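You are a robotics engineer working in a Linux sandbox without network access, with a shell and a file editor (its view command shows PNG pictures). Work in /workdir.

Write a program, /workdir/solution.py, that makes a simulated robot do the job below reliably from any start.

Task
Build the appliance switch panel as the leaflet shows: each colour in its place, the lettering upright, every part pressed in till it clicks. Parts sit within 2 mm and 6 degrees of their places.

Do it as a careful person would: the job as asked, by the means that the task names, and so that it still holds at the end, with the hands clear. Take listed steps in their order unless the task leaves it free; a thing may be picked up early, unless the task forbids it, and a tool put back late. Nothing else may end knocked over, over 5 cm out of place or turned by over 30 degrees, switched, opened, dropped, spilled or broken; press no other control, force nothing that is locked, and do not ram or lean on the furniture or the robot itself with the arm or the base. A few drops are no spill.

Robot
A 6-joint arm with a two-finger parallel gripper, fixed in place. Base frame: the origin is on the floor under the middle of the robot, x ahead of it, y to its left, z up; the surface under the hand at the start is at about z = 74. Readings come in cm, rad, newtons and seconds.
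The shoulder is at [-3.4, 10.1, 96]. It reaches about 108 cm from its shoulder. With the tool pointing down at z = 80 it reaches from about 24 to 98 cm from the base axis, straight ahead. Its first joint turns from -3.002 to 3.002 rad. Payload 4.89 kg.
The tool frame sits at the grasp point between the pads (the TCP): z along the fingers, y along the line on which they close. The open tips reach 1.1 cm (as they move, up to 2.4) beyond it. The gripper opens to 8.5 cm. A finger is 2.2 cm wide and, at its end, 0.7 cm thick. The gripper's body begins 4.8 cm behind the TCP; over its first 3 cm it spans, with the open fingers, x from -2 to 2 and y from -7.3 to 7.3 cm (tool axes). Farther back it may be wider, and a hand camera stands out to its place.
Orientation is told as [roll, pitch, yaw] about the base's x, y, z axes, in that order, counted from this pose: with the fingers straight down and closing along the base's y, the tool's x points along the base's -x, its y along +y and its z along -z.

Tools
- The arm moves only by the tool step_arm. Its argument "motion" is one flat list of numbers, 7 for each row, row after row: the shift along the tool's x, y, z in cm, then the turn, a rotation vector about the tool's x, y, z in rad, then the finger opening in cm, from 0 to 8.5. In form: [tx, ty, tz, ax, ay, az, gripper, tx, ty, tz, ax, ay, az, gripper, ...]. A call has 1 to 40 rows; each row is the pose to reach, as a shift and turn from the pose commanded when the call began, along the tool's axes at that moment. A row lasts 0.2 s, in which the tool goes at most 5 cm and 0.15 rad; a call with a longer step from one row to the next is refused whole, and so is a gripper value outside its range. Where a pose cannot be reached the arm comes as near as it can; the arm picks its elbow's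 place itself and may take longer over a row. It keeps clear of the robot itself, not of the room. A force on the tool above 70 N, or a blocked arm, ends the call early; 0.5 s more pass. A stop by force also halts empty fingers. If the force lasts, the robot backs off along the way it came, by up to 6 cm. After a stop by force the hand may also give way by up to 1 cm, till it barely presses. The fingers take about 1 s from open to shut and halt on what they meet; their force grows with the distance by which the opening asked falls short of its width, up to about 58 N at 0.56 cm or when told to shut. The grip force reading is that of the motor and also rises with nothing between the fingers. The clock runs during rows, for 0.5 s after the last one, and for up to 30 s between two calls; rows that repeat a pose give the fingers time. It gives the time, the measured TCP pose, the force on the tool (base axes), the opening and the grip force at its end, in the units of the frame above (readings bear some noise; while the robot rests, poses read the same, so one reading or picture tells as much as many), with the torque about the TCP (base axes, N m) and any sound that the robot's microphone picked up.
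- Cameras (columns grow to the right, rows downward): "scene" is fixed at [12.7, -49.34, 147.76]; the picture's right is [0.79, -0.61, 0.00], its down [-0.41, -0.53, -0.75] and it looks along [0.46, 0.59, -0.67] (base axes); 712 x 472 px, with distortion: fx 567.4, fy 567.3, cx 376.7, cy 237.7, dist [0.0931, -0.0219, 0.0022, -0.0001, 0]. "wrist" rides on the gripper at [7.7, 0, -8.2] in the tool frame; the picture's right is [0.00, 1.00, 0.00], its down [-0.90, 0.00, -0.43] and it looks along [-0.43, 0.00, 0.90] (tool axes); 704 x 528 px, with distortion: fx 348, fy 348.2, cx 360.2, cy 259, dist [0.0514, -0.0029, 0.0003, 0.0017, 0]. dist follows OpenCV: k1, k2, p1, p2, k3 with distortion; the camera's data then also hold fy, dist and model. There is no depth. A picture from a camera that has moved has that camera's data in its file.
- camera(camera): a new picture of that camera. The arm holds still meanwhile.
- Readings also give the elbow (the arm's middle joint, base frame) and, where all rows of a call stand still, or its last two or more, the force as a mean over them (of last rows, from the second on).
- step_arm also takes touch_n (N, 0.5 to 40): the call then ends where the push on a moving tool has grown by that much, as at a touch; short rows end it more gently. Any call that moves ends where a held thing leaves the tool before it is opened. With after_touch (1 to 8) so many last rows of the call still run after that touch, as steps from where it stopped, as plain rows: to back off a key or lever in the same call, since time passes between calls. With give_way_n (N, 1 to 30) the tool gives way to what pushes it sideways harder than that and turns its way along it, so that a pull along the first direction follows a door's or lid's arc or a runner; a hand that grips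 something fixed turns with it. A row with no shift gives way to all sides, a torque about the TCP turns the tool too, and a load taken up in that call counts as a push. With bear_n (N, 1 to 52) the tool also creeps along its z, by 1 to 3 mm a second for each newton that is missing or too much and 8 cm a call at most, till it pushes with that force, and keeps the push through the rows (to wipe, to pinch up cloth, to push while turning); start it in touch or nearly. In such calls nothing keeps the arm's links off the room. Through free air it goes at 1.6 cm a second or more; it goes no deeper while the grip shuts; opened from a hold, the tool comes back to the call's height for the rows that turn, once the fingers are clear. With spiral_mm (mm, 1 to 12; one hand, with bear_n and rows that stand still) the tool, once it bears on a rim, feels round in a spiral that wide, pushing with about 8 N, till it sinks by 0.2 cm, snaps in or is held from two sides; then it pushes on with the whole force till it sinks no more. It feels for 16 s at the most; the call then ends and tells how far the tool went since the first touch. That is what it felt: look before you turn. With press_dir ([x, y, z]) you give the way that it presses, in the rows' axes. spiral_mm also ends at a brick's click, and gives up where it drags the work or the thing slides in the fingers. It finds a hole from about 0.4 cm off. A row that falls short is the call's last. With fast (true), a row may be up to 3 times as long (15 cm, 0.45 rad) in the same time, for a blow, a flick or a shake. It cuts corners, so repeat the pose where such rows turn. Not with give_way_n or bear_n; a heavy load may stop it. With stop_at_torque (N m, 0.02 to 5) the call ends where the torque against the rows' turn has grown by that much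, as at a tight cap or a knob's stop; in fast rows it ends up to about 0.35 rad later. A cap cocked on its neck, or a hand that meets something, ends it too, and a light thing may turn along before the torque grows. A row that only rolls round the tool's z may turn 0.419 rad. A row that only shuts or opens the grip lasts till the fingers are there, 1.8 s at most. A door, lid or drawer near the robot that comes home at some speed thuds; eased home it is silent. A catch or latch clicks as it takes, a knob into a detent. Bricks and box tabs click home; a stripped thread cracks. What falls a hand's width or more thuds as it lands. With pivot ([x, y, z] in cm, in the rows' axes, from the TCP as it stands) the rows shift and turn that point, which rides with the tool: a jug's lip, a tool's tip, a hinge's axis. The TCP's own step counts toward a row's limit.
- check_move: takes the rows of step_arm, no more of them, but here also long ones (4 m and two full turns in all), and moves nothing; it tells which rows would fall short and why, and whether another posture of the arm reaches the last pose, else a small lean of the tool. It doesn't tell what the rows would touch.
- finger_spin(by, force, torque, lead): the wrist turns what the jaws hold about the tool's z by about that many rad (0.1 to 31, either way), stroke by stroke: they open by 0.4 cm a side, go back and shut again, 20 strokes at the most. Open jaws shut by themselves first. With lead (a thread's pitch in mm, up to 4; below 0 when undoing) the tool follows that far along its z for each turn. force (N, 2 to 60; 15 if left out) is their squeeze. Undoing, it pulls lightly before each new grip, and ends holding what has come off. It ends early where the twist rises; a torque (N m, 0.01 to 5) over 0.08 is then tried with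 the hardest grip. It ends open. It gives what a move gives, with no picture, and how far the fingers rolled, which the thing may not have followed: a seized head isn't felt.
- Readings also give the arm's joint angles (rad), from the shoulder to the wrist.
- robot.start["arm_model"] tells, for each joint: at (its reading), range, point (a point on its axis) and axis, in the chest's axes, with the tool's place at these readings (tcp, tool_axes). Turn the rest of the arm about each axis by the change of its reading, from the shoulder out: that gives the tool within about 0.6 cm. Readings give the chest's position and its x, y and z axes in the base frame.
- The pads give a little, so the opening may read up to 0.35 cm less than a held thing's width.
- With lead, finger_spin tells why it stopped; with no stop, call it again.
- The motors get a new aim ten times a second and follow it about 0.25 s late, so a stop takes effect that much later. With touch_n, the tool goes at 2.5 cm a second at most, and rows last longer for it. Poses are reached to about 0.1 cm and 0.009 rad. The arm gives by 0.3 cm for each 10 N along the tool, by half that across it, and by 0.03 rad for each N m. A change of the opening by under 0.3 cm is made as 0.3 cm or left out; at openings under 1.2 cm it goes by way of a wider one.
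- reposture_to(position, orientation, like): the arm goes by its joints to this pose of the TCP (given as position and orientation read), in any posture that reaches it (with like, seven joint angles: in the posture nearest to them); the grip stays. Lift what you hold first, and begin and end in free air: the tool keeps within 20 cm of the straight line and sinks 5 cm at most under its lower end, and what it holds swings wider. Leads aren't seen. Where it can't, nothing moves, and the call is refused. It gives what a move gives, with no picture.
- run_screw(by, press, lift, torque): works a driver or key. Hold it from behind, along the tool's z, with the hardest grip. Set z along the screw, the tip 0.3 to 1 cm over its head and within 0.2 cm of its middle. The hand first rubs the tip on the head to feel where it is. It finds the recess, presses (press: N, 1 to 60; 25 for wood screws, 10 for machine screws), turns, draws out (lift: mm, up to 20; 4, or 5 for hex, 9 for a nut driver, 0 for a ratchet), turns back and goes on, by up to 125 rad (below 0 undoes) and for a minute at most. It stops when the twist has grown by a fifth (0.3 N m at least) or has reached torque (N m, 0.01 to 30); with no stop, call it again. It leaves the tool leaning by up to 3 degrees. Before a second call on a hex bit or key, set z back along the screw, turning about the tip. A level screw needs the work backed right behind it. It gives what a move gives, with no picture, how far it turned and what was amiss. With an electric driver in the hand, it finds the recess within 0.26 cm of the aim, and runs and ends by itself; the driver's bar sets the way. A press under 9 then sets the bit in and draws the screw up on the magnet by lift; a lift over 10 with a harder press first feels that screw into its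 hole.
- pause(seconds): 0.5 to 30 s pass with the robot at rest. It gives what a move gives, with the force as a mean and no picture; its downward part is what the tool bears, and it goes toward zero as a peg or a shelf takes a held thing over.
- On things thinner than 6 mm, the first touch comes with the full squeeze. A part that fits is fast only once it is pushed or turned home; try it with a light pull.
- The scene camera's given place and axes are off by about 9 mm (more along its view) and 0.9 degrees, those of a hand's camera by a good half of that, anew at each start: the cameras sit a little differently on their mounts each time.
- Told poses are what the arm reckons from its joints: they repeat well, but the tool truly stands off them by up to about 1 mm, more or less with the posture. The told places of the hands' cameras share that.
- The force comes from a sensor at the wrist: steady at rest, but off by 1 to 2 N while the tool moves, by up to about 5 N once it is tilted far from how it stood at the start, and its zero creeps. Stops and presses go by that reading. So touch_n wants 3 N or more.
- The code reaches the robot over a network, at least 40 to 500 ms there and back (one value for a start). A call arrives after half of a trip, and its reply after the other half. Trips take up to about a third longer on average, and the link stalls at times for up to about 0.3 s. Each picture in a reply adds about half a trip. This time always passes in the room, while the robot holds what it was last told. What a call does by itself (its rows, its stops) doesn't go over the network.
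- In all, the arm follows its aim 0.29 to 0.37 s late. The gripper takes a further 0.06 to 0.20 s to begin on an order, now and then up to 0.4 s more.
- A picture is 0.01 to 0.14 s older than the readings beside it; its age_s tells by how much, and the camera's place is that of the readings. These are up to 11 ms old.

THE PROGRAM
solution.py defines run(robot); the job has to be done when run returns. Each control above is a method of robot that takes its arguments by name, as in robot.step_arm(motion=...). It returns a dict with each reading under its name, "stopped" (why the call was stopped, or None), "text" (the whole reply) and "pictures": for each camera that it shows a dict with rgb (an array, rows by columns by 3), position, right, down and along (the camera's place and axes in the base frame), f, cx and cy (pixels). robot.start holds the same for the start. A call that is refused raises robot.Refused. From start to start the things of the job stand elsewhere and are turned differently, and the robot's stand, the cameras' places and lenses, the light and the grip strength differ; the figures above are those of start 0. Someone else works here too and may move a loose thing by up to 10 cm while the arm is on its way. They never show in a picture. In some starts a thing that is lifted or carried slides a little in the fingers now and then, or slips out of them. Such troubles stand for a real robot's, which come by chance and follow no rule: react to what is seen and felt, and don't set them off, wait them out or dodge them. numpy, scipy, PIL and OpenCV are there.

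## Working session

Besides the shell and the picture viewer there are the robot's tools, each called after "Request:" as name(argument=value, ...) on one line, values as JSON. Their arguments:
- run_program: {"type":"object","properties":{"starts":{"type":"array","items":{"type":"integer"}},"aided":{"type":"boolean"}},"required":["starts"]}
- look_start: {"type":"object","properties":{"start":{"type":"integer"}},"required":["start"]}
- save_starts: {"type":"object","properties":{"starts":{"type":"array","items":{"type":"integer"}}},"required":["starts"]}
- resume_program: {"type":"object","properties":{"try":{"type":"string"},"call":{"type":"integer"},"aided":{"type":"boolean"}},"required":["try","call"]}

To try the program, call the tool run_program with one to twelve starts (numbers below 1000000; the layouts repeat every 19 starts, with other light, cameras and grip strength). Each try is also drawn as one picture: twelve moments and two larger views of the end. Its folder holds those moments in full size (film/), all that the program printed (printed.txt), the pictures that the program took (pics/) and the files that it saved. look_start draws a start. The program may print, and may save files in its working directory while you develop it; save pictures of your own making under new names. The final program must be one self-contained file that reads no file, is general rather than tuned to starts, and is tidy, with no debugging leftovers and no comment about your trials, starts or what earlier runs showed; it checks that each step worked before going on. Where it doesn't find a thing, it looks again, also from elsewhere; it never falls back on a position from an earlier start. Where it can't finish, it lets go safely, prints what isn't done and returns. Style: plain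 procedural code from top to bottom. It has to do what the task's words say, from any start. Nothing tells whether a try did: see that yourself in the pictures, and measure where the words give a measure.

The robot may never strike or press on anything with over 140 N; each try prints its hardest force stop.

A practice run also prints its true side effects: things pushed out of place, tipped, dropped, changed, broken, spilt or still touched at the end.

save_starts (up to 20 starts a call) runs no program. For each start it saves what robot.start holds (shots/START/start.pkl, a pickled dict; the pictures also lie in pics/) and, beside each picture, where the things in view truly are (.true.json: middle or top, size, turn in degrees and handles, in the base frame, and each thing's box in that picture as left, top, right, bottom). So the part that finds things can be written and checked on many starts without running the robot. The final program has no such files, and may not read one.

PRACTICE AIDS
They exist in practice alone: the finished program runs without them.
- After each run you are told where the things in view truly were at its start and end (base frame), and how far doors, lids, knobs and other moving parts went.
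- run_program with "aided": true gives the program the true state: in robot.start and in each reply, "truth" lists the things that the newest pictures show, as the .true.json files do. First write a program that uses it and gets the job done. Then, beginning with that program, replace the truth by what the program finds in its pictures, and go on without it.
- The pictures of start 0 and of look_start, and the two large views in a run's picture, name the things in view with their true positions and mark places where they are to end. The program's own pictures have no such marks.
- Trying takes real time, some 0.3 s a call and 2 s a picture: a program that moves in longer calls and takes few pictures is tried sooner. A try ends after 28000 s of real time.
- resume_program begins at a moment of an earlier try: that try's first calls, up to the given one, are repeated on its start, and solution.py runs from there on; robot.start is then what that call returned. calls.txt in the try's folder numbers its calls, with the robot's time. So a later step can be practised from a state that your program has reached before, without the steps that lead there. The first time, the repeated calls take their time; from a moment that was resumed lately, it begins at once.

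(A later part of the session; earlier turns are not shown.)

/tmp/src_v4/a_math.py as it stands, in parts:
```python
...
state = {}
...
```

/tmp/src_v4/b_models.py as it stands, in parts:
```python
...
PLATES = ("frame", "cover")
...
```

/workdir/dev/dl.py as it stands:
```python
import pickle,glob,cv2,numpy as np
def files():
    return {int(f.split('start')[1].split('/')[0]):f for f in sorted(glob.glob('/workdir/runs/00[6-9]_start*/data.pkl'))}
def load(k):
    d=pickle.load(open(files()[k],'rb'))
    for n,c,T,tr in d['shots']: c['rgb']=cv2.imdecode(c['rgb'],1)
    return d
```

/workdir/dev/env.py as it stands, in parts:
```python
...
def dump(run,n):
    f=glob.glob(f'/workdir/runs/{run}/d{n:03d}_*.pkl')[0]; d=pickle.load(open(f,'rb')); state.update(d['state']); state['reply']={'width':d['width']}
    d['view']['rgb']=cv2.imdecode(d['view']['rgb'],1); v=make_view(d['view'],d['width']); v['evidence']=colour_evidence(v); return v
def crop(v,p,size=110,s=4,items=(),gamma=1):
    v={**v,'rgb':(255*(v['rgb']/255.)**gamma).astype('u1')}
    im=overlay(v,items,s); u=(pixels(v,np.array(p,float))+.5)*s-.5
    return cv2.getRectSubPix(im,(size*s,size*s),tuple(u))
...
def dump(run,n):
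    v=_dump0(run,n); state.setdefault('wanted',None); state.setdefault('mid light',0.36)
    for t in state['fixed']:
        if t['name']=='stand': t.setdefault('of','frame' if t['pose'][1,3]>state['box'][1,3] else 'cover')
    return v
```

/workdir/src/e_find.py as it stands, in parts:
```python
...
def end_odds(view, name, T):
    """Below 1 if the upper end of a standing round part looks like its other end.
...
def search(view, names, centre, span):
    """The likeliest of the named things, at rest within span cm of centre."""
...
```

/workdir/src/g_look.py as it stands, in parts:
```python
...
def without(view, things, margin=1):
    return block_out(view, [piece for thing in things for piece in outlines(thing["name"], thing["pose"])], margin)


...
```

```bash
cd /workdir && cat src/d_camera.py src/e_find.py
```

```text
# ---------------------------------------------------------------- the hand camera

def finger_reach(opening):
    """How far the fingertips stand beyond the TCP."""
    return np.sqrt(33.06 - (opening / 2 - 0.55) ** 2) - 3.3


def finger_outlines(opening):
    """Corners of convex pieces that hold the fingers and their links, in the tool frame."""
    inner, tip = opening / 2, finger_reach(opening)
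    pieces = []
    for side in (1, -1):
        pad = lattice([-1.12, 1.12], [inner, inner + 0.8], [tip - 3.9, tip])
        back = lattice([-0.85, 0.85], [inner + 0.7, inner + 1.5], [tip - 4.5, tip - 0.2])
        link = np.vstack([lattice([-1.5, 1.5], [inner, inner + 2.2], [tip - 3.7]),
                          lattice([-1.9, 1.9], [inner - 0.3, inner + 3.3], [tip - 4.8]),
                          lattice([-2, 2], [0.5, 7.4], [-6.5])])
        pieces += [piece * [1, side, 1] for piece in (pad, back, link)]
    return pieces + [lattice([-2, 2], [-4, 4], [-7, -4.8])]


def camera_pose(view, skew):
    return view["told"] @ pose(skew[:3], rot(skew[3:]))


def project(view, points):
    """Pixels of points that are given in the camera's frame."""
    depth = np.maximum(points[..., 2], 0.5)
    x, y = points[..., 0] / depth, points[..., 1] / depth
    k1, k2, p1, p2, k3 = view["dist"]
    r = np.minimum(x * x + y * y, 4)
    s = 1 + r * (k1 + r * (k2 + r * k3))
    return np.stack([view["cx"] + view["f"] * (x * s + 2 * p1 * x * y + p2 * (r + 2 * x * x)),
                     view["cy"] + view["fy"] * (y * s + p1 * (r + 2 * y * y) + 2 * p2 * x * y)], -1)


def pixels(view, points):
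    return project(view, apply(inv(view["eye"]), points))


def on_level(view, uv, height):
    """Where the rays of these pixels meet a level plane."""
    K = np.array([[view["f"], 0, view["cx"]], [0, view["fy"], view["cy"]], [0, 0, 1]])
    flat = cv2.undistortPoints(np.array(uv, float).reshape(-1, 1, 2), K, np.array(view["dist"]))[:, 0]
    eye = view["eye"]
    rays = np.c_[flat, np.ones(len(flat))] @ eye[:3, :3].T
    return eye[:3, 3] + rays * ((height - eye[2, 3]) / np.minimum(rays[:, 2], -1e-3))[:, None]


def paint(canvas, uv, value=1):
    hull = cv2.convexHull(np.round(np.clip(uv, -2000, 2000) * 16).astype(np.int32))
    cv2.fillConvexPoly(canvas, hull, value, cv2.LINE_8, 4)


def block_out(view, outlines, margin=3):
    """The same view, with the convex pieces given by their corners left out of account."""
    mask = np.zeros(view["free"].shape, np.uint8)
    eye = inv(view["eye"])
    for corners in outlines:
        local = apply(eye, corners)
        if local[:, 2].max() > 1:
            paint(mask, project(view, local))
    mask = cv2.dilate(mask, np.ones((2 * margin + 1,) * 2, np.uint8))
    return {**view, "free": view["free"] & (mask == 0)}


def make_view(picture, opening):
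    view = dict(picture)
    view["told"] = pose(picture["position"], np.c_[picture["right"], picture["down"], picture["along"]])
    view["tool"] = view["told"] @ inv(state["mount"])
    view["eye"] = camera_pose(view, state["skew"])
    view["image"] = cv2.GaussianBlur(np.asarray(picture["rgb"], np.float32), (0, 0), 0.8)
    view["free"] = np.ones(view["image"].shape[:2], bool)
    margin = 3 if state["skew"].any() else 20
    return block_out(view, [apply(view["tool"], piece) for piece in finger_outlines(opening)], margin)


def sample(image, uv):
    grid = uv.reshape(len(uv), -1, 2).astype(np.float32)
    values = cv2.remap(image, grid, None, cv2.INTER_LINEAR, borderMode=cv2.BORDER_REPLICATE)
    return values.reshape(*uv.shape[:-1], *image.shape[2:])


def in_picture(view, uv, border=5):
    height, width = view["free"].shape
    seen = (uv > border).all(-1) & (uv < [width - 1 - border, height - 1 - border]).all(-1)
    column, row = np.round(uv[seen]).astype(int).T
    seen[seen] = view["free"][row, column]
    return seen


# ---------------------------------------------------------------- fitting shapes to edges

def hidden(solids, points, eye):
    """Which points a solid hides from the eye."""
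    out = np.zeros(len(points), bool)
    for body in solids:
        normals, offsets = body["planes"][:, :3], body["planes"][:, 3]
        rate = (eye - points) @ normals.T + 1e-9
        t = (offsets - 0.015 - points @ normals.T) / rate
        out |= np.where(rate < 0, t, 0).max(1) < np.where(rate > 0, t, 1).min(1)
    return out


def visible_edges(view, model, M):
    """Edge samples in sight, with pixels and normals; M takes the model into the camera's frame."""
    E, eye = model["samples"], inv(M)[:3, 3]
    a, b = (E[:, 2:] * (eye - E[:, :1])).sum(-1).T
    E = E[(a * b < 0) | ((a > 0) & ((E[:, 2] * E[:, 3]).sum(1) < 0.85))]
    E = E[in_picture(view, project(view, apply(M, E[:, 0])))]
    E = E[~hidden(model["solids"], E[:, 0], eye)]
    uv = project(view, apply(M, E[:, 0]))
    along = unit(project(view, apply(M, E[:, 0] + 0.01 * E[:, 1])) - uv)
    return E, uv, along[:, ::-1] * [-1, 1]


def find_edges(view, uv, normals, reach):
    """The offset to the likeliest edge along each normal, and a weight for it."""
    if not len(uv):
        return np.zeros(0), np.zeros(0)
    steps = np.arange(-2 * reach - 1.5, 2 * reach + 1.6, 0.5)
    line = uv[:, None] + steps[:, None] * normals[:, None]
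    along = (normals[:, ::-1] * [1, -1])[:, None]
    profile = sum(sample(view["image"], line + k * along) for k in (-1, 0, 1)) / 3
    slope = norm(profile[:, 2:] - profile[:, :-2])
    a, b, c, steps = slope[:, :-2], slope[:, 1:-1], slope[:, 2:], steps[2:-2]
    merit = np.where((b >= a) & (b > c), np.sqrt(b) * np.exp(-0.5 * (steps / reach) ** 2), 0)
    best = np.arange(len(uv)), merit.argmax(1)
    offsets = steps[best[1]] + 0.25 * (a - c)[best] / np.minimum((a - 2 * b + c)[best], -1e-6)
    return offsets, np.where(merit[best] > 0, np.clip((b[best] - 2) / 12, 0, 1), 0)


def best_shift(view, model, T, span, depths=(0,)):
    """T moved by up to span cm across the line of sight, and by one of the depths along it,
    to where its edges match best."""
    eye = view["eye"]
    best = 0, T
    for depth in depths:
        trial = shifted(T, depth * unit(T[:3, 3] - eye[:3, 3]))
        edges, uv, normals = visible_edges(view, model, inv(eye) @ trial)
        if len(uv) < 10:
            continue
        scale = view["f"] / apply(inv(eye) @ trial, edges[:, 0])[:, 2].mean()
        steps = np.arange(-np.ceil(span * scale), np.ceil(span * scale) + 1)
        shifts = lattice(steps, steps)
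        thin = slice(None, None, 1 + len(uv) // 200)
        at, across = uv[thin, None] + shifts, normals[thin, None]
        slope = norm(sample(view["image"], at + across) - sample(view["image"], at - across))
        merit = np.sqrt(np.minimum(slope, 60)).mean(0)
        if merit.max() > best[0]:
            best = merit.max(), shifted(trial, eye[:3, :2] @ shifts[merit.argmax()] / scale)
    return best[1]


def fit(pairs, place, spread, reaches):
    """Adjusts a vector v so that, for each (view, model) of pairs, the model at place(v) in the
    camera's frame lies on the view's edges. spread is the expected size of v's entries.
    Returns v and the share of edge points that were matched."""
    spread = np.array(spread, float)
    v = np.zeros(len(spread))
    for reach in reaches:
        found = []
        for (view, model), M in zip(pairs, place(v)):
            edges, uv, normals = visible_edges(view, model, M)
            offsets, weights = find_edges(view, uv, normals, reach)
            found.append((view, edges[:, 0], uv + offsets[:, None] * normals, normals, weights))
        weights = np.concatenate([row[4] for row in found])
        if weights.sum() < 8:
            return v, 0.0

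        def misses(v):
            return np.concatenate([((project(view, apply(M, points)) - goal) * normals).sum(1)
                                   for (view, points, goal, normals, _), M in zip(found, place(v))])

        miss = misses(v)
        J = np.stack([misses(v + step) - miss for step in np.diag(spread) * 0.01], 1) / 0.01
        u = np.zeros(len(v))
        for _ in range(4):
            w = weights / (1 + ((miss + J @ u) / (0.4 * reach)) ** 2)
            u = -np.linalg.solve(J.T * w @ J + 4 * np.eye(len(v)), J.T * w @ miss + 4 * v / spread)
        v = v + u * spread
    return v, float(np.mean((np.abs(miss + J @ u) < 1) & (weights > 0.15)))


def fit_pose(views, model, T, spread, reaches=(3, 2, 1.5, 1, 1)):
    """The model's pose near T that matches the views' edges, and how well it does."""
    eyes = [inv(view["eye"]) for view in views]
    v, match = fit([(view, model) for view in views], lambda v: [eye @ nudged(T, v) for eye in eyes],
                   spread, reaches)
    return nudged(T, v), match


def fit_in_hand(view, model, T, spread):
    """The same for a pose in the tool frame."""
    tool = inv(view["eye"]) @ view["tool"]
    v, match = fit([(view, model)], lambda v: [tool @ nudged(T, v)], spread, (4, 3, 2, 1.5, 1, 1))
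    return nudged(T, v), match


def as_seen(view, model, T):
    """A model of just those edges that show clearly, each moved to where the view has it."""
    M = inv(view["eye"]) @ T
    edges, uv, normals = visible_edges(view, model, M)
    offsets, weights = find_edges(view, uv, normals, 2)
    depths = apply(M, edges[:, 0])[:, 2]
    edges[:, 0] += (normals * (offsets * depths / view["f"])[:, None]) @ M[:2, :3]
    return {"solids": [], "samples": edges[weights > 0.25]}


def calibrate(views, box):
    """Finds the camera's offset on its mount and the box's pose; returns the pose and its match."""
    spread = np.array([0.6, 0.6, 0.8, 0.01, 0.01, 0.01, 1, 1, 0.03, 0.0003, 0.0003, 0.03])

    def place(v):
        return [inv(camera_pose(view, state["skew"] + v[:6])) @ nudged(box, v[6:]) for view in views]

    for model, span in ((BOX_FLOOR, 2.7), (BOX_FLOOR, 0.8), (BOX, 0.4)):
        views = [{**view, "eye": camera_pose(view, state["skew"])} for view in views]
        depths = np.linspace(-span, span, 7)
        seen = [inv(view["eye"]) @ best_shift(view, model, box, span, depths) for view in views]

        def misses(v):
            rows = [(M - S)[:3, 3] / [0.05, 0.05, 0.2] for M, S in zip(place(v), seen)]
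            return np.r_[np.ravel(rows), v / spread]

        v = least_squares(misses, np.zeros(12), x_scale=spread, loss="soft_l1").x
        state["skew"], box = state["skew"] + v[:6], nudged(box, v[6:])
    v, match = fit([(view, BOX) for view in views], place, spread, (4, 3, 2, 2, 1.5, 1, 1, 1))
    state["skew"] = state["skew"] + v[:6]
    return nudged(box, v[6:]), match


# ---------------------------------------------------------------- finding things

# Colours in log space: hue in degrees, strength and its spread, spread across the hue,
# and lightness against the table nearby with its spread.
COLOURS = {
    "table": (49, 0.35, 0.06, 0.02, -0.03, 0.18),
    "dark": (30, 0.03, 0.09, 0.04, -0.85, 0.26),
    "pale": (45, 0.0, 0.08, 0.035, 0.28, 0.3),
    "wood": (60, 0.21, 0.04, 0.02, 0.12, 0.15),
    "hole": (45, 0.32, 0.12, 0.06, -0.8, 0.45),
    "brown": (34, 0.36, 0.11, 0.035, -0.15, 0.28),
    "red": (6, 0.85, 0.22, 0.08, 0.15, 0.28),
    "orange": (51, 0.87, 0.22, 0.09, 0.28, 0.25),
    "yellow": (83, 1.05, 0.3, 0.07, 0.3, 0.25),
    "green": (137, 0.6, 0.16, 0.14, -0.1, 0.3),
    "blue": (237, 0.55, 0.16, 0.08, 0.05, 0.3),
}


def hue_axes(colour):
    return rot(Z * COLOURS[colour][0] * DEG)[:2, :2].astype(np.float32)


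TABLE_CHROMA = hue_axes("table")[:, 0] * COLOURS["table"][1]


def chroma_and_light(image):
    logs = np.log(image + 8)
    return logs[..., :2] - logs[..., 1:], logs.max(-1)


def colour_cast(view):
    """The camera's tint, from the bare table that fills most of the view."""
    chroma = chroma_and_light(view["image"])[0][view["free"]][::7]
    usual = np.median(chroma, 0)
    for _ in range(3):
        usual = np.median(chroma[norm(chroma - usual) < 0.1], 0)
    return usual - TABLE_CHROMA


def colour_evidence(view):
    """For each colour a map that is positive where a pixel has it and is not bare table."""
    chroma, light = chroma_and_light(view["image"])
    chroma = chroma - state["cast"]
    bare = ((norm(chroma - TABLE_CHROMA) < 0.12) & view["free"]).astype(np.float32)
    sums = cv2.resize(np.dstack([light * bare, bare]), None, fx=1 / 8, fy=1 / 8, interpolation=cv2.INTER_AREA)
    sums = cv2.GaussianBlur(sums, (0, 0), 5) + 0.02 * sums.mean((0, 1)) + np.float32([5e-4, 1e-4])
    light = light - cv2.resize(sums[..., 0] / sums[..., 1], bare.shape[::-1])
    glaring = view["image"].min(-1) > 228
    chroma[glaring], light[glaring] = 0, np.maximum(light[glaring], 0.5)
    costs = {}
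    for colour, (_, strength, along, across, lightness, spread) in COLOURS.items():
        turned = cv2.transform(chroma, hue_axes(colour).T)
        costs[colour] = 0.5 * (((turned[..., 0] - strength) / along) ** 2 + (turned[..., 1] / across) ** 2
                               + ((light - lightness) / spread) ** 2)
    bar = np.minimum(costs["table"] - 1, 4.5)
    evidence = {colour: np.clip(bar - cost, -2.5, 3.5) for colour, cost in costs.items()}
    return {**evidence, "table": np.clip(4.5 - costs["table"], -2.5, 3.5), "light": light}


def middle(model):
    return (model["corners"].min(0) + model["corners"].max(0)) / 2


def radius(model):
    return norm(model["corners"] - middle(model)).max()


def standing(model, R):
    """The model's pose when it is turned by R and touches z = 0, over the origin."""
    return pose(-R @ middle(model) * [1, 1, 0] - Z * (model["corners"] @ R[2]).min(), R)


def resting(model, up):
    """The model's pose at rest on z = 0, with its axis 'up' on top."""
    faces = ConvexHull(model["corners"] - middle(model)).equations
    under = faces[np.argmax(faces[:, :3] @ up / faces[:, 3])]
    return standing(model, Rotation.align_vectors([-Z], [under[:3]])[0].as_matrix())


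def turned_about(T, point, angle):
    return pose(point, rot(Z * angle)) @ shifted(T, -point)


def window(view, centre, half, cells):
    """The evidence within half cm of a point, resampled to so many cells for each cm."""
    uv = pixels(view, centre)
    zoom = cells * apply(inv(view["eye"]), centre)[2] / view["f"]
    size = 2 * int(half * cells * 1.25) + 1
    corner = uv - (size // 2) / zoom
    warp = np.c_[zoom * np.eye(2), -zoom * corner]
    maps = {colour: cv2.warpAffine(values * view["free"], warp, (size, size)) for colour, values in view["evidence"].items()}
    return {"view": view, "maps": maps, "corner": corner, "zoom": zoom, "cells": cells}


def stamp(maps, model, uv, eye_height):
    """Slides a model's silhouette, given by its corners' pixels about a centre, over evidence maps.
    Returns the best score and the centre's pixel there."""
    half = min(int(np.abs(uv).max()) + 4, (min(maps["table"].shape) - 1) // 2)
    labels = np.zeros((2 * half + 1,) * 2, np.uint8)
    pieces = np.split(uv + half, np.cumsum([len(body["corners"]) for body in model["solids"]])[:-1])
    colours = list(dict.fromkeys(body["colour"] for body in model["solids"]))
    for body, piece in sorted(zip(model["solids"], pieces),
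                              key=lambda pair: -np.abs(pair[0]["corners"][[0, -1], 2] - eye_height).min()):
        paint(labels, piece, 1 + colours.index(body["colour"]))
    rim = (cv2.dilate(labels, np.ones((7, 7), np.uint8)) > 0) & (labels == 0)
    scores = 0
    for index, colour in enumerate(colours, 1):
        inside = (labels == index).astype(np.float32)
        kernel = inside - rim * np.float32(0.5 * inside.sum() / max(1, (labels > 0).sum()))
        scores = scores + cv2.matchTemplate(maps[colour], kernel, cv2.TM_CCORR)
    _, score, _, place = cv2.minMaxLoc(scores)
    return score, np.array(place) + half


def correlate(patch, model, T):
    """The best score for the model, turned as in T, anywhere in a window, and its pose there."""
    view, centre = patch["view"], apply(T, middle(model))
    uv = pixels(view, np.vstack([centre, apply(T, model["corners"])]))
    eye_height = apply(inv(T), view["eye"][:3, 3])[2]
    score, place = stamp(patch["maps"], model, (uv[1:] - uv[0]) * patch["zoom"], eye_height)
    found = on_level(view, [place / patch["zoom"] + patch["corner"]], centre[2])[0]
    return score / patch["cells"] ** 2, shifted(T, found - centre)


def plan_view(views, centre, half, colours, cell=0.35):
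    """The views' mean evidence on a level grid about centre; rows run along y, columns along x."""
    steps = np.arange(-half, half, cell)
    grid = centre + np.dstack([*np.meshgrid(steps, steps), np.zeros((len(steps),) * 2)])
    sums, count = dict.fromkeys(colours, 0), 0.01
    for view in views:
        uv = pixels(view, grid)
        seen = in_picture(view, uv).astype(np.float32)
        count = count + seen
        for colour in colours:
            sums[colour] = sums[colour] + sample(view["evidence"][colour], uv) * seen
    return grid, {colour: sums[colour] / count for colour in colours}


def search_flat(views, model, centre, span, turns=(-180, 180)):
    """The pose of a large, flat thing whose marked face is level with centre, within span cm of it."""
    colours = {"table"} | {body["colour"] for body in model["solids"]}
    grid, maps = plan_view(views, centre, span + radius(model) + 2, colours)
    cell = grid[0, 1, 0] - grid[0, 0, 0]

    def trial(degrees):
        R = rot(Z * degrees * DEG)
        score, (column, row) = stamp(maps, model, (model["corners"] @ R.T)[:, :2] / cell, 100)
        return score, degrees, pose(grid[row, column] * [1, 1, 0] + Z * TABLE, R)

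    rough = max(map(trial, np.arange(*turns, 6)), key=first)[1]
    return max(map(trial, rough + np.arange(-4, 5)), key=first)[2]


def find_plate(views, name, centre, span):
    """The frame or the cover, on its stand or on the table."""
    model = SHAPES[name]
    T = search_flat(views, model, centre * [1, 1, 0] + Z * (TABLE + 1.8), span, (-180, 180) if name == "frame" else (-90, 90))
    view = max(views, key=lambda view: share_in_sight(view, name, shifted(T, Z)))
    T = best_shift(view, model, shifted(T, Z), 0.6, np.arange(-0.9, 2, 0.3))
    T, match = fit_pose([view], model, T, [0.3, 0.3, 0.3, 0.08, 0.08, 0.03], (5, 4, 3, 3, 2, 2, 1.5, 1, 1))
    return {"name": name, "pose": T, "match": match, "sight": share_in_sight(view, name, T)}


def end_odds(view, name, T):
    """Below 1 if the upper end of a standing round part looks like its other end.
    A grommet has a slightly darker disc on its top, a knob a black bore in its underside."""
    if name not in ROUND or abs(T[2, 2]) < 0.8:
        return 1
    end = Z * SHAPES[name]["corners"][:, 2].max() * (T[2, 2] > 0)
    ring = np.array([rot(Z * angle) @ X for angle in np.arange(0, 360, 30) * DEG])
    inner, outer = (np.median(sample(view["evidence"]["light"], pixels(view, apply(T, ring * size + end))))
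                    for size in (0.2, 0.66))
    marked = np.clip((outer - inner) / (0.05 if name == "grommet" else 0.35), 0, 1)
    return 0.6 + 0.4 * (marked if (name == "grommet") == (T[2, 2] > 0) else 1 - marked)


def search(view, names, centre, span):
    """The likeliest of the named things, at rest within span cm of centre."""
    size = max(radius(SHAPES[name]) for name in names)
    patch = window(view, centre, size + span + 0.5, 20 / size)
    level = pose([*centre[:2], state["box"][2, 3]])
    trials = []
    for name in names:
        for index, (rest, turns) in enumerate(RESTS[name]):
            score, T = max((correlate(patch, SHAPES[name], level @ pose(R=rot(Z * yaw)) @ rest)
                            for yaw in np.arange(0, turns, 15) * DEG), key=first)
            odds = 1 if index == 0 else 0.8
            trials.append((score * odds, odds, name, T))
    found = []
    for _, odds, name, T in sorted(trials, key=first, reverse=True)[:6]:
        model = SHAPES[name]
        centre = apply(T, middle(model))
        patch = window(view, centre, size + 1, 30 / size)
        score, T = max((correlate(patch, model, turned_about(T, centre, yaw * DEG)) for yaw in range(-9, 10, 3)),
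                       key=first)
        T, match = fit_pose([view], model, T, [0.3, 0.3, 0.01, 0.02, 0.02, 0.1])
        area = (silhouette(view, name, T) & view["free"]).sum() * (patch["zoom"] / patch["cells"]) ** 2
        found.append({"name": name, "pose": T, "match": match,
                      "rank": score * odds * (0.5 + match) * end_odds(view, name, T),
                      "real": score > 1.3 * max(area, 1) and match > (0.35 if odds == 1 else 0.55),
                      "sight": share_in_sight(view, name, T)})
    return max(found, key=lambda thing: thing["rank"])


def crossing(starts, ends):
    """The point nearest to some lines, and its mean distance from them."""
    ways = unit(ends - starts)
    across = np.eye(3) - ways[:, :, None] * ways[:, None]
    point = np.linalg.solve(across.sum(0) + 0.002 * np.eye(3), (across @ starts[..., None]).sum(0)[:, 0] + 0.002 * ends.mean(0))
    return point, norm((across @ (point - starts)[..., None])[..., 0]).mean()


def search_freely(views, name, centre, span):
    """The named thing, turned any way, within span cm of a point that several views show."""
    model, size, random = SHAPES[name], radius(SHAPES[name]), np.random.default_rng(0)
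    patches = [window(view, centre, size + span + 0.5, (30 if name in PLATES else 16) / size) for view in views]
    eyes = np.array([view["eye"][:3, 3] for view in views])

    def by_colour(point, R):
        scores, poses = zip(*(correlate(patch, model, pose(point - R @ middle(model), R)) for patch in patches))
        ends, options = np.array([apply(T, middle(model)) for T in poses]), []
        for left_out in range(-1, len(views)):
            used = np.arange(len(views)) != left_out
            point, miss = crossing(eyes[used], ends[used])
            options.append((np.dot(scores, used) / (1 + (miss / 0.4) ** 2), point, R))
        return max(options, key=first)

    def by_edges(score, point, R):
        T, match = fit_pose(views, model, pose(point - R @ middle(model), R), [0.4, 0.4, 0.6, 0.15, 0.15, 0.15],
                            (5, 4, 3, 3, 2, 1.5, 1, 1))
        return match * np.mean([end_odds(view, name, T) for view in views]) * max(score, 0) ** 0.3, score, match, T

    turns = Rotation.from_quat(random.normal(size=(20000, 4))).as_matrix()
    turns = turns[turns[:, 2, 2] > (0.75 if name in PLATES else -1)][:1200]
    found = []
    for best in sorted((by_colour(centre, R) for R in turns), key=first, reverse=True)[:100]:
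        found.append(by_edges(*best))
        for spread in np.linspace(8, 2, 30) * DEG:
            best = max(best, by_colour(best[1], rot(random.normal(0, spread, 3)) @ best[2]), key=first)
        found.append(by_edges(*best))
        if len(found) > 24 and max(found, key=first)[2] > 0.8:
            break
    _, score, _, T = max(found, key=first)
    if name in SMALL:  # these look much the same upside down
        found += [by_edges(score, apply(T, middle(model) + along * Z), T[:3, :3] @ rot(axis * np.pi))
                  for axis in (X, Y) for along in (-0.8, -0.4, 0, 0.4, 0.8)]
    _, _, match, T = max(found, key=first)
    return {"name": name, "pose": T, "match": match, "sight": max(share_in_sight(view, name, T) for view in views)}


def outlines(name, T):
    return [apply(T, body["corners"]) for body in SHAPES[name]["solids"]]


def silhouette(view, name, T):
    mask = np.zeros(view["free"].shape, np.uint8)
    for corners in outlines(name, T):
        paint(mask, pixels(view, corners))
    return mask > 0


def share_in_sight(view, name, T):
    return in_picture(view, pixels(view, apply(T, SHAPES[name]["samples"][:, 0]))).mean()


def head_lightness(view, T):
    """How light the upper face of a module's head is, against the table."""
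    points = lattice(np.linspace(-1, 1, 6), np.linspace(-1, 1, 6), np.linspace(-1, 1, 6)) * 0.7
    up = np.argmax(np.abs(T[2, :3]))
    points[:, up] = np.sign(T[2, up])
    uv = pixels(view, apply(T, points * [1.5, 1.2, 0.49] + Z * 0.66))
    return np.median(sample(view["evidence"]["light"], uv))


def peaks(density):
    """The pixels at which a map is high and highest, from the highest down."""
    rows, columns = np.nonzero((density == cv2.dilate(density, np.ones((9, 9)))) & (density > 0.3))
    return sorted(zip(columns, rows), key=lambda at: -density[at[::-1]])


def in_reach(point):
    return 30 < norm((point - state["arm"]["points"][0])[:2]) < 106 and point[0] > 24


def small_parts(view, centre, reach):
    """The small parts that a view shows on the table within reach cm of centre.
    A module that lies on its head hides its colour and is taken for the one that is wanted."""
    vivid = np.max([view["evidence"][colour] for colour in set(TINTS.values())], 0) > 1
    scale = view["f"] / norm(view["eye"][:3, 3] - centre)
    wanted, parts = "dimmer" if state["wanted"] == "fan" else state["wanted"], []
    for column, row in peaks(cv2.GaussianBlur((vivid & view["free"]).astype(np.float32), (0, 0), 0.6 * scale)):
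        seed = on_level(view, [(column, row)], TABLE + 1.2)[0]
        if norm((seed - centre)[:2]) > reach or not in_reach(seed) or not view["free"][row, column]:
            continue
        amount = {colour: (values > 1).sum() / 16 for colour, values in window(view, seed, 3.5, 4)["maps"].items()}
        names = [name for name in SMALL if name not in MODULES and amount[TINTS[name]] > 1]
        if amount["dark"] + amount["hole"] > 1.5:
            names += [name for name in MODULES if name != "fan" and (amount[TINTS[name]] > 0.4 or name == wanted)]
        if not names or amount["table"] < 10:
            continue
        part = search(view, names, seed, 1.5)
        if part["real"]:
            view = block_out(view, outlines(part["name"], part["pose"]), 1)
            if part["name"] in MODULES and wanted in MODULES and part["pose"][2, 2] < -0.7:
                part["name"] = state["wanted"]
            elif part["name"] == "dimmer":
                part["lights"] = [head_lightness(view, part["pose"])]
            parts.append(part)
    return parts


TINTS = {name: SHAPES[name]["solids"][2 if name in MODULES else 0]["colour"] for name in SMALL + PLATES}
ALIKE = {"wood": ["wood", "pale", "brown"], "hole": ["hole", "dark", "brown"], "dark": ["dark", "hole"],
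         "red": ["red", "orange", "brown"], "orange": ["orange", "red", "yellow", "brown"]}


def rests(name):
    """Ways to lie on the table, each with the turn in degrees after which it looks the same."""
    side = rot(Z * 7.5 * DEG) @ X
    if name in MODULES:
        ways = (-Y, 360), (Z, 180), (X, 360), (-Z, 180)
    elif name == "carrier":
        ways = (Z, 180), (Y, 360), (X, 360), (-Z, 180)
    elif name == "grommet":
        ways = (Z, 1), (side, 360), (side + 0.5 * Z, 360), (-Z, 1)
    elif name == "knob":
        ways = (Z, 1), (side, 180), (-Z, 1)
    else:
        ways = (Z, 180), (X, 180), (-X, 180), (-Z, 180)
    return [(resting(SHAPES[name], up), turns) for up, turns in ways]


RESTS = {name: rests(name) for name in SMALL}
```

```bash
cd /workdir && ls runs/022_start56 runs/022_start56/pics | head -40; cat dev/hook.py; cat dev/env.py; cat dev/chaos3.py; cat dev/build.sh
```

```text
runs/022_start56:
calls.txt
d008_view.pkl
d009_view.pkl
d010_view.pkl
d011_view.pkl
d012_view.pkl
d013_view.pkl
d014_view.pkl
d015_view.pkl
d016_view.pkl
d017_view.pkl
d018_view.pkl
d019_view.pkl
d020_view.pkl
d021_view.pkl
d022_view.pkl
d023_view.pkl
d024_view.pkl
d025_view.pkl
d026_view.pkl
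d027_view.pkl
d028_view.pkl
d029_view.pkl
d030_view.pkl
d031_view.pkl
d032_view.pkl
d033_view.pkl
d034_view.pkl
d035_view.pkl
d036_view.pkl
d037_view.pkl
d038_view.pkl
d039_view.pkl
d040_view.pkl
d041_view.pkl
d042_view.pkl
d043_view.pkl
d044_view.pkl
d045_view.pkl


# ======== dev hook
import pickle as _pk, time as _tm, traceback as _tb
np.set_printoptions(precision=2, suppress=True, linewidth=200)
_N = {'pic': 0, 'calls': 0, 'dump': 0}
def _p(*a): print(f"[{state['reply'].get('time',0):.0f} p{_N['pic']}]", *a, file=open('log.txt', 'a'))
def _d(D): return np.r_[D[:3], D[3:] / DEG].round(2)
def _rel(T): return (T[:3, 3] - state['box'][:3, 3]).round(2) if 'box' in state else T[:3, 3]
def _wrap(name):
    def deco(f):
        old = globals()[name]
        globals()[name] = lambda *a, **k: f(old, *a, **k)
    return deco
def _dump(tag, view, **more):
    _N['dump'] += 1
    v = {k: x for k, x in view.items() if k not in ('image', 'evidence', 'free')}
    v['rgb'] = cv2.imencode('.png', v['rgb'])[1]
    st = {k: x for k, x in state.items() if k not in ('robot', 'reply')}
    _pk.dump(dict(view=v, state=st, width=state['reply']['width'], **more), open(f"d{_N['pic']:03d}_{tag}.pkl", 'wb'))
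@_wrap('take_view')
def _(f):
    _N['pic'] += 1; v = f(); _N['view'] = v
    if 'box' in state: _dump('view', v, truth=_N.get('truth'))
    return v
@_wrap('move')
def _(f, *a, **k):
    _N['calls'] += 1; r = f(*a, **k); R = state['reply']
    if R.get('heard') not in (None, 'snap') or (not r and 'as was asked' not in R['stopped']) or 'bear_n' in k: _p('    move', R.get('heard'), R['stopped'], 'F', R['wrist_force'], 'w', R['width'], _rel(state['tool']))
    h = state['held']; t = h and _true(h['name'], state['tool'][:3, 3], R.get('truth'))
    if t:
        rel = apply(inv(state['tool']), t['centre']); old = h.setdefault('_rel', rel); h['_n'] = h.get('_n', 0) + 1
        if norm(rel - old) > 0.22 and h['name'] not in ROUND and R['wrist_force'][2] < 6:
            _p('    SLID', h['name'], rel - old, 'tilt', t['tilt'], 'call', h['_n'], 'at', _rel(state['tool']), 'w', R['width']); h['_rel'] = rel
    return r
def _true(name, c, truth):
    key = {'earth block': 'earth', 'neutral block': 'neutral', 'fuse': 'fuse module'}.get(name, name)
    return min((t for t in truth or [] if key in t['name']), key=lambda t: norm(t['centre'] - c), default=None)
@_wrap('as_seen')
def _(f, view, model, T):
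    m = f(view, model, T); _N['look'] = (len(m['samples']), len(visible_edges(view, model, inv(view['eye']) @ T)[0])); return m
@_wrap('find_box')
def _(f):
    f(); _p('box', state['box'][:3, 3], _d(state['skew']))
@_wrap('survey')
def _(f):
    r = f(); _p('survey', [(t['name'], *_rel(t['pose'])[:2].round().astype(int).tolist()) for t in state['loose'] + state['fixed'] if 'home' not in t]); return r
@_wrap('locate')
def _(f, name):
    n = _N['pic']; t = f(name); tr = _true(name, place(t), _N.get('truth')); tl = np.arccos(np.clip(t['pose'][2, 2], -1, 1)) / DEG
    bad = tr and (abs(tl - tr['tilt']) > 15 or norm(place(t) - tr['centre']) > 0.5) and f"WRONG {np.round(place(t) - tr['centre'], 1)} {tr['tilt']}"
    _p(' locate', name, _rel(t['pose']), 'tilt %.0f match %.2f sight %.2f' % (tl, t['match'], t['sight']), np.array(t.get('lights', [])), 'pics', _N['pic'] - n, bad or ''); return t
@_wrap('pick')
def _(f, part, g):
    try: f(part, g)
    finally: _p(' pick', part['name'], (lean_and_yaw(g['tool']) / DEG).round(), 'w %.2f/%.2f open %.1f' % (state['reply']['width'], g['width'], g['opening']), 'rest' in g)
@_wrap('feel_down')
def _(f, T, **k):
    r = f(T, **k)
    if not r: _p('   touch', _d(difference(state['tool'], T)), 'F', state['reply']['wrist_force'])
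    return r
@_wrap('find_held')
def _(f, view):
    e = state['held']['pose']; T, m = f(view); c = apply(view['tool'] @ T, middle(SHAPES[state['held']['name']])); tr = [t for t in [_true(state['held']['name'], c, _N.get('truth'))] if t]
    _p('  held', _d(difference(T, e)), 'match %.2f' % m, _N['look'], [(view['tool'][:3, :3].T @ (t['centre'] - c), t['yaw'], t['tilt']) for t in tr]); return T, m
@_wrap('line_up')
def _(f, home, panel):
    g = f(home, panel); _N['goal'] = g; P = g @ state['held']['pose']; _p('  panel', (_rel(P) - home).round(2), 'lean', (lean_and_yaw(g) / DEG).round(1)); return g
@_wrap('push')
def _(f, lowest, limit):
    m = globals()['move']; L = [(round(state['tool'][2, 3] - lowest, 2), state['reply']['wrist_force'])]
    def mm(*a, **k):
        r = m(*a, **k); L.append((round(state['tool'][2, 3] - lowest, 2), state['reply']['wrist_force'][2])); return r
    globals()['move'] = mm; a = state['tool']
    try: f(lowest, limit)
    finally: globals()['move'] = m
    _p('  push', str(L).replace('np.float64', '').replace(' ', ''), 'click' if state['clicked'] else 'NOCLICK', _d(difference(state['tool'], _N.get('goal', a)))[:2], state['reply']['wrist_force'])
@_wrap('recover')
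def _(f):
    _p(' RECOVER held', state['held'] and state['held']['name'], state['reply']['width'], _rel(state['tool'])); f()
@_wrap('fit_part')
def _(f, name, home):
    _p('STEP', name); return f(name, home)
@_wrap('fetch')
def _(f, *a):
    try: return f(*a)
    except (ValueError, cv2.error): _p('Error', _tb.format_exc()[-700:]); raise
@_wrap('insert')
def _(f, *a):
    try: return f(*a)
    except (ValueError, cv2.error): _p('Error', _tb.format_exc()[-700:]); raise
@_wrap('drag')
def _(f, part):
    f(part); _p('  DRAG', part['name'], state['reply']['wrist_force'])
def _init(self, *a): _p(' STUCK', *a, [x.name for x in _tb.extract_stack()[-9:-1] if x.name not in ('_', '<lambda>')])
Stuck.__init__ = _init
@_wrap('run')
def _(f, robot):
    t = _tm.time()
    class R:
        def __getattr__(self, k): return getattr(robot, k)
        def camera(self, **k):
            r = robot.camera(**k); _N['truth'] = r.get('truth'); return r
    try: f(R())
    finally: _p('END calls', _N['calls'], 'real', round(_tm.time() - t), 'cpu', round(_tm.process_time()), state['reply'].get('stops so far'))
@_wrap('search_freely')
def _(f, views, name, centre, span):
    r = f(views, name, centre, span); t = _true(name, place(r), _N.get('truth'))
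    _p('  FREE', name, 'at', (place(r) - state['box'][:3, 3]).round(1), 'tilt %.0f match %.2f' % (np.arccos(np.clip(r['pose'][2, 2], -1, 1)) / DEG, r['match']), t and ('err', np.round(place(r) - t['centre'], 2), t['tilt'])); return r
import sys,time,glob; sys.path.insert(0,'/workdir/dev')
for f in sorted(glob.glob('/workdir/src/[a-z]_*.py')): exec(compile(open(f).read(),f,'exec'))
from dl import *; from mont import mont
np.set_printoptions(precision=3,suppress=True,linewidth=170)
def overlay(view,items,s=2,box=None,col=(255,0,255),dim=False):
    im=cv2.resize(np.ascontiguousarray(view['rgb'][...,::-1]),None,fx=s,fy=s,interpolation=cv2.INTER_CUBIC); A=[]
    if dim:
        m=cv2.resize(view['free'].astype('u1'),im.shape[1::-1])==0; im[m]=im[m]*0.6+np.array([80,40,0])
    for sh,T in items:
        _E,uv,n=visible_edges(view,sh,inv(view['eye'])@T); A.append(uv)
        for u in uv: cv2.circle(im,tuple((((u+.5)*s-.5)*16).astype(int)),10,col,-1,cv2.LINE_AA,4)
    if box:
        A=np.vstack(A); m=((A.min(0)+A.max(0))/2*s).astype(float) if len(A) else (0,0)
        im=cv2.getRectSubPix(im,box,tuple(m))
    return im
NAMES={'cable grommet':'grommet','earth terminal block':'earth block','neutral terminal block':'neutral block','grid frame':'frame','cover plate':'cover','fuse carrier':'carrier','control knob':'knob'}
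def truth_pose(t):
    n=NAMES.get(t['name'],t['name'].split()[0]); c=np.array(t['centre'],float); y=t['yaw']*DEG
    if n not in SHAPES: return None
    z=SHAPES[n]['corners'][:,2]
    if 'module' in t['name']: R=rot(Z*y)@rot(Y*-87.5*DEG)@rot(Z*90*DEG); c[2]=75.24
    else: R=rot(Z*(y+90*DEG)); c[2]=74+z.max()/2+(1.2 if n in('frame','cover') else 0)
    return n,pose(c-R[:,2]*(z.min()+z.max())/2,R)
def truths(d):
    out=[]
    for tr in [d['start']['truth']]+[s[3] for s in d['shots']]:
        for t in tr:
            r=truth_pose(t)
            if r and not any(r[0]==n and norm(r[1][:3,3]-T[:3,3])<1 for n,T in out): out.append(r)
    return out
CAL=pickle.load(open('/workdir/dev/cal.pkl','rb'))
def use(k):
    d=load(k); state.update(mount=d['mount'],skew=CAL[k][0],box=CAL[k][1]); return d
def ortho(v,T,half,s=40,z=0,grid=True):
    hx,hy=half if np.ndim(half) else (half,half)
    a=np.arange(-hx,hx,1/s); b=np.arange(-hy,hy,1/s); P=lattice(-a,-b,[z]).reshape(len(a),len(b),3)
    im=np.ascontiguousarray(sample(v['rgb'],pixels(v,apply(T,P)))[...,::-1])
    if grid:
        for i in range(-int(hx),int(hx)+1):
            for j in range(-int(hy),int(hy)+1): cv2.circle(im,(int((hy-j)*s),int((hx-i)*s)),2 if i%5==0 and j%5==0 else 1,(255,0,255),-1)
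    return im
def dump(run,n):
    f=glob.glob(f'/workdir/runs/{run}/d{n:03d}_*.pkl')[0]; d=pickle.load(open(f,'rb')); state.update(d['state']); state['reply']={'width':d['width']}
    d['view']['rgb']=cv2.imdecode(d['view']['rgb'],1); v=make_view(d['view'],d['width']); v['evidence']=colour_evidence(v); return v
def crop(v,p,size=110,s=4,items=(),gamma=1):
    v={**v,'rgb':(255*(v['rgb']/255.)**gamma).astype('u1')}
    im=overlay(v,items,s); u=(pixels(v,np.array(p,float))+.5)*s-.5
    return cv2.getRectSubPix(im,(size*s,size*s),tuple(u))
_dump0=dump
def dump(run,n):
    v=_dump0(run,n); state.setdefault('wanted',None); state.setdefault('mid light',0.36)
    for t in state['fixed']:
        if t['name']=='stand': t.setdefault('of','frame' if t['pose'][1,3]>state['box'][1,3] else 'cover')
    return v
_ALL = list(STEPS)
@_wrap('fit_part')
def _(f, name, home):
    if _C['rng'] is None:
        seed = SALT + int(abs(state['robot'].start['position'][0] * 100 + state['robot'].start['pictures']['wrist']['f'] * 10))
        _C.update(rng=np.random.default_rng(seed), after=lambda h: None, fails=0)
    if name == 'frame': raise Stuck('end of test')
    _C['armed'] = True; _C['radius'] = _C['rng'].choice([7, 9])
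    try: f(name, home)
    except Stuck as e:
        _p('GAVE UP', name, e); raise
TRIES = 5
#!/bin/sh
cd /workdir; if [ "$1" = final ]; then cat src/[a-z]_*.py > solution.py; else cat src/[a-z]_*.py dev/hook.py > solution.py; fi; python -m py_compile solution.py && wc -l solution.py
```

```bash
cd /workdir && sed -n 1,400p runs/022_start56/log.txt | cut -c1-200 | sed -n '/^\[267/,/^\[520/p' | head -80
```

```text
[267 p29]  CHAOS grommet [-3.34  3.76 11.09]
[267 p29]  STUCK CHAOS ['insert', 'line_up', 'travel', 'go']
[267 p29]  RECOVER held grommet 0.0 [-3.34  3.76 11.09]
[293 p34]   FREE grommet at [ -6.5 -19.6   1.3] tilt 97 match 0.39 ('err', array([ -4.48, -21.98,  -0.37]), 0)
[317 p37]   FREE grommet at [-2.1  2.5  2.3] tilt 151 match 0.63 ('err', array([-0.1 ,  0.09,  0.56]), 0)
[341 p40]   FREE grommet at [-5.   2.5 10.6] tilt 110 match 0.23 ('err', array([-3.02,  0.11,  8.92]), 0)
[378 p48] survey [('cover', 16, -23), ('frame', -1, 30), ('hob', -15, -41), ('dimmer', -16, -33), ('microwave', -19, -14), ('carrier', -18, -2), ('grommet', -4, 21), ('knob', 6, 13), ('knob', 4, 18), 
[412 p53]   FREE grommet at [6.2 5.1 4.4] tilt 89 match 0.37 ('err', array([8.22, 2.71, 2.67]), 0)
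[435 p56]   FREE grommet at [-4.  21.   0.9] tilt 179 match 0.77 ('err', array([-0.04,  0.03, -0.07]), 180)
[474 p64] survey [('oven', 1, -45), ('knob', -4, 21), ('cover', 16, -23), ('frame', -1, 30), ('hob', -15, -41), ('dimmer', -16, -33), ('fan', -5, -20), ('microwave', -19, -14), ('carrier', -18, -2), (
[511 p70]   FREE grommet at [-2.   2.4  1.6] tilt 3 match 0.85 ('err', array([ 0.01,  0.04, -0.06]), 0)
[534 p73]   FREE grommet at [ 1.1 33.8  1.7] tilt 116 match 0.22 ('err', array([ 5.13, 12.87,  0.66]), 180)
[558 p76]   FREE grommet at [ -6.4 -19.9   2.1] tilt 92 match 0.42 ('err', array([ -4.44, -22.32,   0.36]), 0)
[582 p79]   FREE grommet at [-2.1  2.5  2.1] tilt 141 match 0.63 ('err', array([-0.11,  0.12,  0.44]), 0)
[619 p87] survey [('knob', -4, 21), ('cover', 16, -23), ('frame', -1, 30), ('dimmer', -16, -33), ('microwave', -19, -14), ('carrier', -18, -2), ('knob', 4, 18), ('neutral block', 13, 12), ('knob', 6, 
[659 p93]   FREE grommet at [-1.9  2.4  1.8] tilt 40 match 0.64 ('err', array([ 0.13, -0.01,  0.14]), 0)
[682 p96]   FREE grommet at [ 2.3 27.8 15.4] tilt 87 match 0.15 ('err', array([ 6.31,  6.86, 14.39]), 180)
[711 p99]   FREE grommet at [-6.7 -4.2 12.1] tilt 90 match 0.23 ('err', array([-4.68, -6.56, 10.37]), 0)
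[734 p102]   FREE grommet at [-2.   2.3  1.7] tilt 9 match 0.74 ('err', array([ 0.03, -0.04, -0.02]), 0)
[734 p102]  STUCK it was not found ['fit_part', 'fetch', 'locate']
[734 p102]  RECOVER held None 8.51 [-3.67  5.11 17.29]
[746 p102]  STUCK it was not found ['fit_part', 'fetch', 'locate']
[746 p102]  RECOVER held None 8.51 [-3.68  5.08 22.25]
[749 p102]  STUCK it was not found ['fit_part', 'fetch', 'locate']
[749 p102]  RECOVER held None 8.51 [-3.66  5.06 27.29]
[752 p102]  STUCK it was not found ['fit_part', 'fetch', 'locate']
[752 p102] GAVE UP grommet it was not found
[752 p102]  RECOVER held None 8.51 [-3.67  5.09 32.3 ]
[757 p102] END calls 160 real 760 cpu 202 None
```

```bash
cd /workdir && cat > /tmp/a.py <<'E'
exec(open('/workdir/dev/env.py').read())
ims=[]
for n in (49,50,54,55,56,65):
    v=dump('022_start56',n); p=state['box'][:3,3]+[-4,21,1]
    ims.append(crop(v,p,90,4,gamma=0.6))
    if n in (49,65):
        vv=without(v,state['fixed']+[t for t in state['loose'] if t['name'] in PLATES])
        for nm in (['grommet'],['knob']):
            r=search(vv,nm,p,1.5); print(n,nm,{k:(x if k!='pose' else (x[2,2],x[:3,3]-state['box'][:3,3])) for k,x in r.items()}, end_odds(vv,nm[0],r['pose']))
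cv2.imwrite('/tmp/o.png',np.vstack([np.hstack(ims[:3]),np.hstack(ims[3:])]))
E
python /tmp/a.py; grep survey runs/022_start56/log.txt
```

```text
49 ['grommet'] {'name': 'grommet', 'pose': (np.float64(-0.9999975959687476), array([-4.053, 21.006,  2.03 ])), 'match': 0.8333333333333334, 'rank': np.float64(16.743814297106486), 'real': True, 'sight': np.float64(0.7586805555555556)} 1.0
49 ['knob'] {'name': 'knob', 'pose': (np.float64(0.9999989103733179), array([-4.109, 20.811,  0.   ])), 'match': 0.7681159420289855, 'rank': np.float64(17.4180344881067), 'real': True, 'sight': np.float64(0.8602941176470589)} 1.0
65 ['grommet'] {'name': 'grommet', 'pose': (np.float64(-0.999997540635035), array([-4.015, 20.991,  2.03 ])), 'match': 0.8045977011494253, 'rank': np.float64(15.191819181899735), 'real': True, 'sight': np.float64(0.6857638888888888)} 1.0
65 ['knob'] {'name': 'knob', 'pose': (np.float64(0.9999966949179819), array([-3.964, 20.803,  0.   ])), 'match': 0.5466666666666666, 'rank': np.float64(13.568303647388603), 'real': True, 'sight': np.float64(0.7892156862745098)} 1.0
[61 p15] survey [('cover', 16, -23), ('frame', -1, 30), ('hob', -15, -41), ('dimmer', -16, -33), ('microwave', -19, -14), ('carrier', -18, -2), ('grommet', -6, 16), ('knob', 4, 19), ('knob', 6, 13), ('fan', -5, -20), ('neutral block', 13, 12), ('earth block', 14, -1), ('fuse', 17, -35), ('dishwasher', 3, -19), ('fridge', 3, -31), ('oven', 1, -45), ('grommet', 11, -11), ('box', 0, 0), ('leaflet', 20, 9), ('stand', 16, -23), ('stand', -1, 30)]
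[378 p48] survey [('cover', 16, -23), ('frame', -1, 30), ('hob', -15, -41), ('dimmer', -16, -33), ('microwave', -19, -14), ('carrier', -18, -2), ('grommet', -4, 21), ('knob', 6, 13), ('knob', 4, 18), ('fan', -5, -20), ('neutral block', 13, 12), ('earth block', 14, -1), ('fuse', 17, -35), ('dishwasher', 3, -19), ('fridge', 3, -31), ('oven', 1, -45), ('box', 0, 0), ('leaflet', 20, 9), ('stand', 16, -23), ('stand', -1, 30)]
[474 p64] survey [('oven', 1, -45), ('knob', -4, 21), ('cover', 16, -23), ('frame', -1, 30), ('hob', -15, -41), ('dimmer', -16, -33), ('fan', -5, -20), ('microwave', -19, -14), ('carrier', -18, -2), ('knob', 4, 19), ('knob', 6, 13), ('neutral block', 13, 12), ('fuse', 17, -35), ('fridge', 3, -31), ('dishwasher', 3, -19), ('earth block', 14, -1), ('box', 0, 0), ('leaflet', 20, 9), ('stand', 16, -23), ('stand', -1, 30)]
[619 p87] survey [('knob', -4, 21), ('cover', 16, -23), ('frame', -1, 30), ('dimmer', -16, -33), ('microwave', -19, -14), ('carrier', -18, -2), ('knob', 4, 18), ('neutral block', 13, 12), ('knob', 6, 13), ('fan', -5, -20), ('dishwasher', 3, -19), ('earth block', 14, -1), ('hob', -15, -41), ('fuse', 17, -35), ('fridge', 3, -31), ('oven', 1, -45), ('box', 0, 0), ('leaflet', 20, 9), ('stand', 16, -23), ('stand', -1, 30)]
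```

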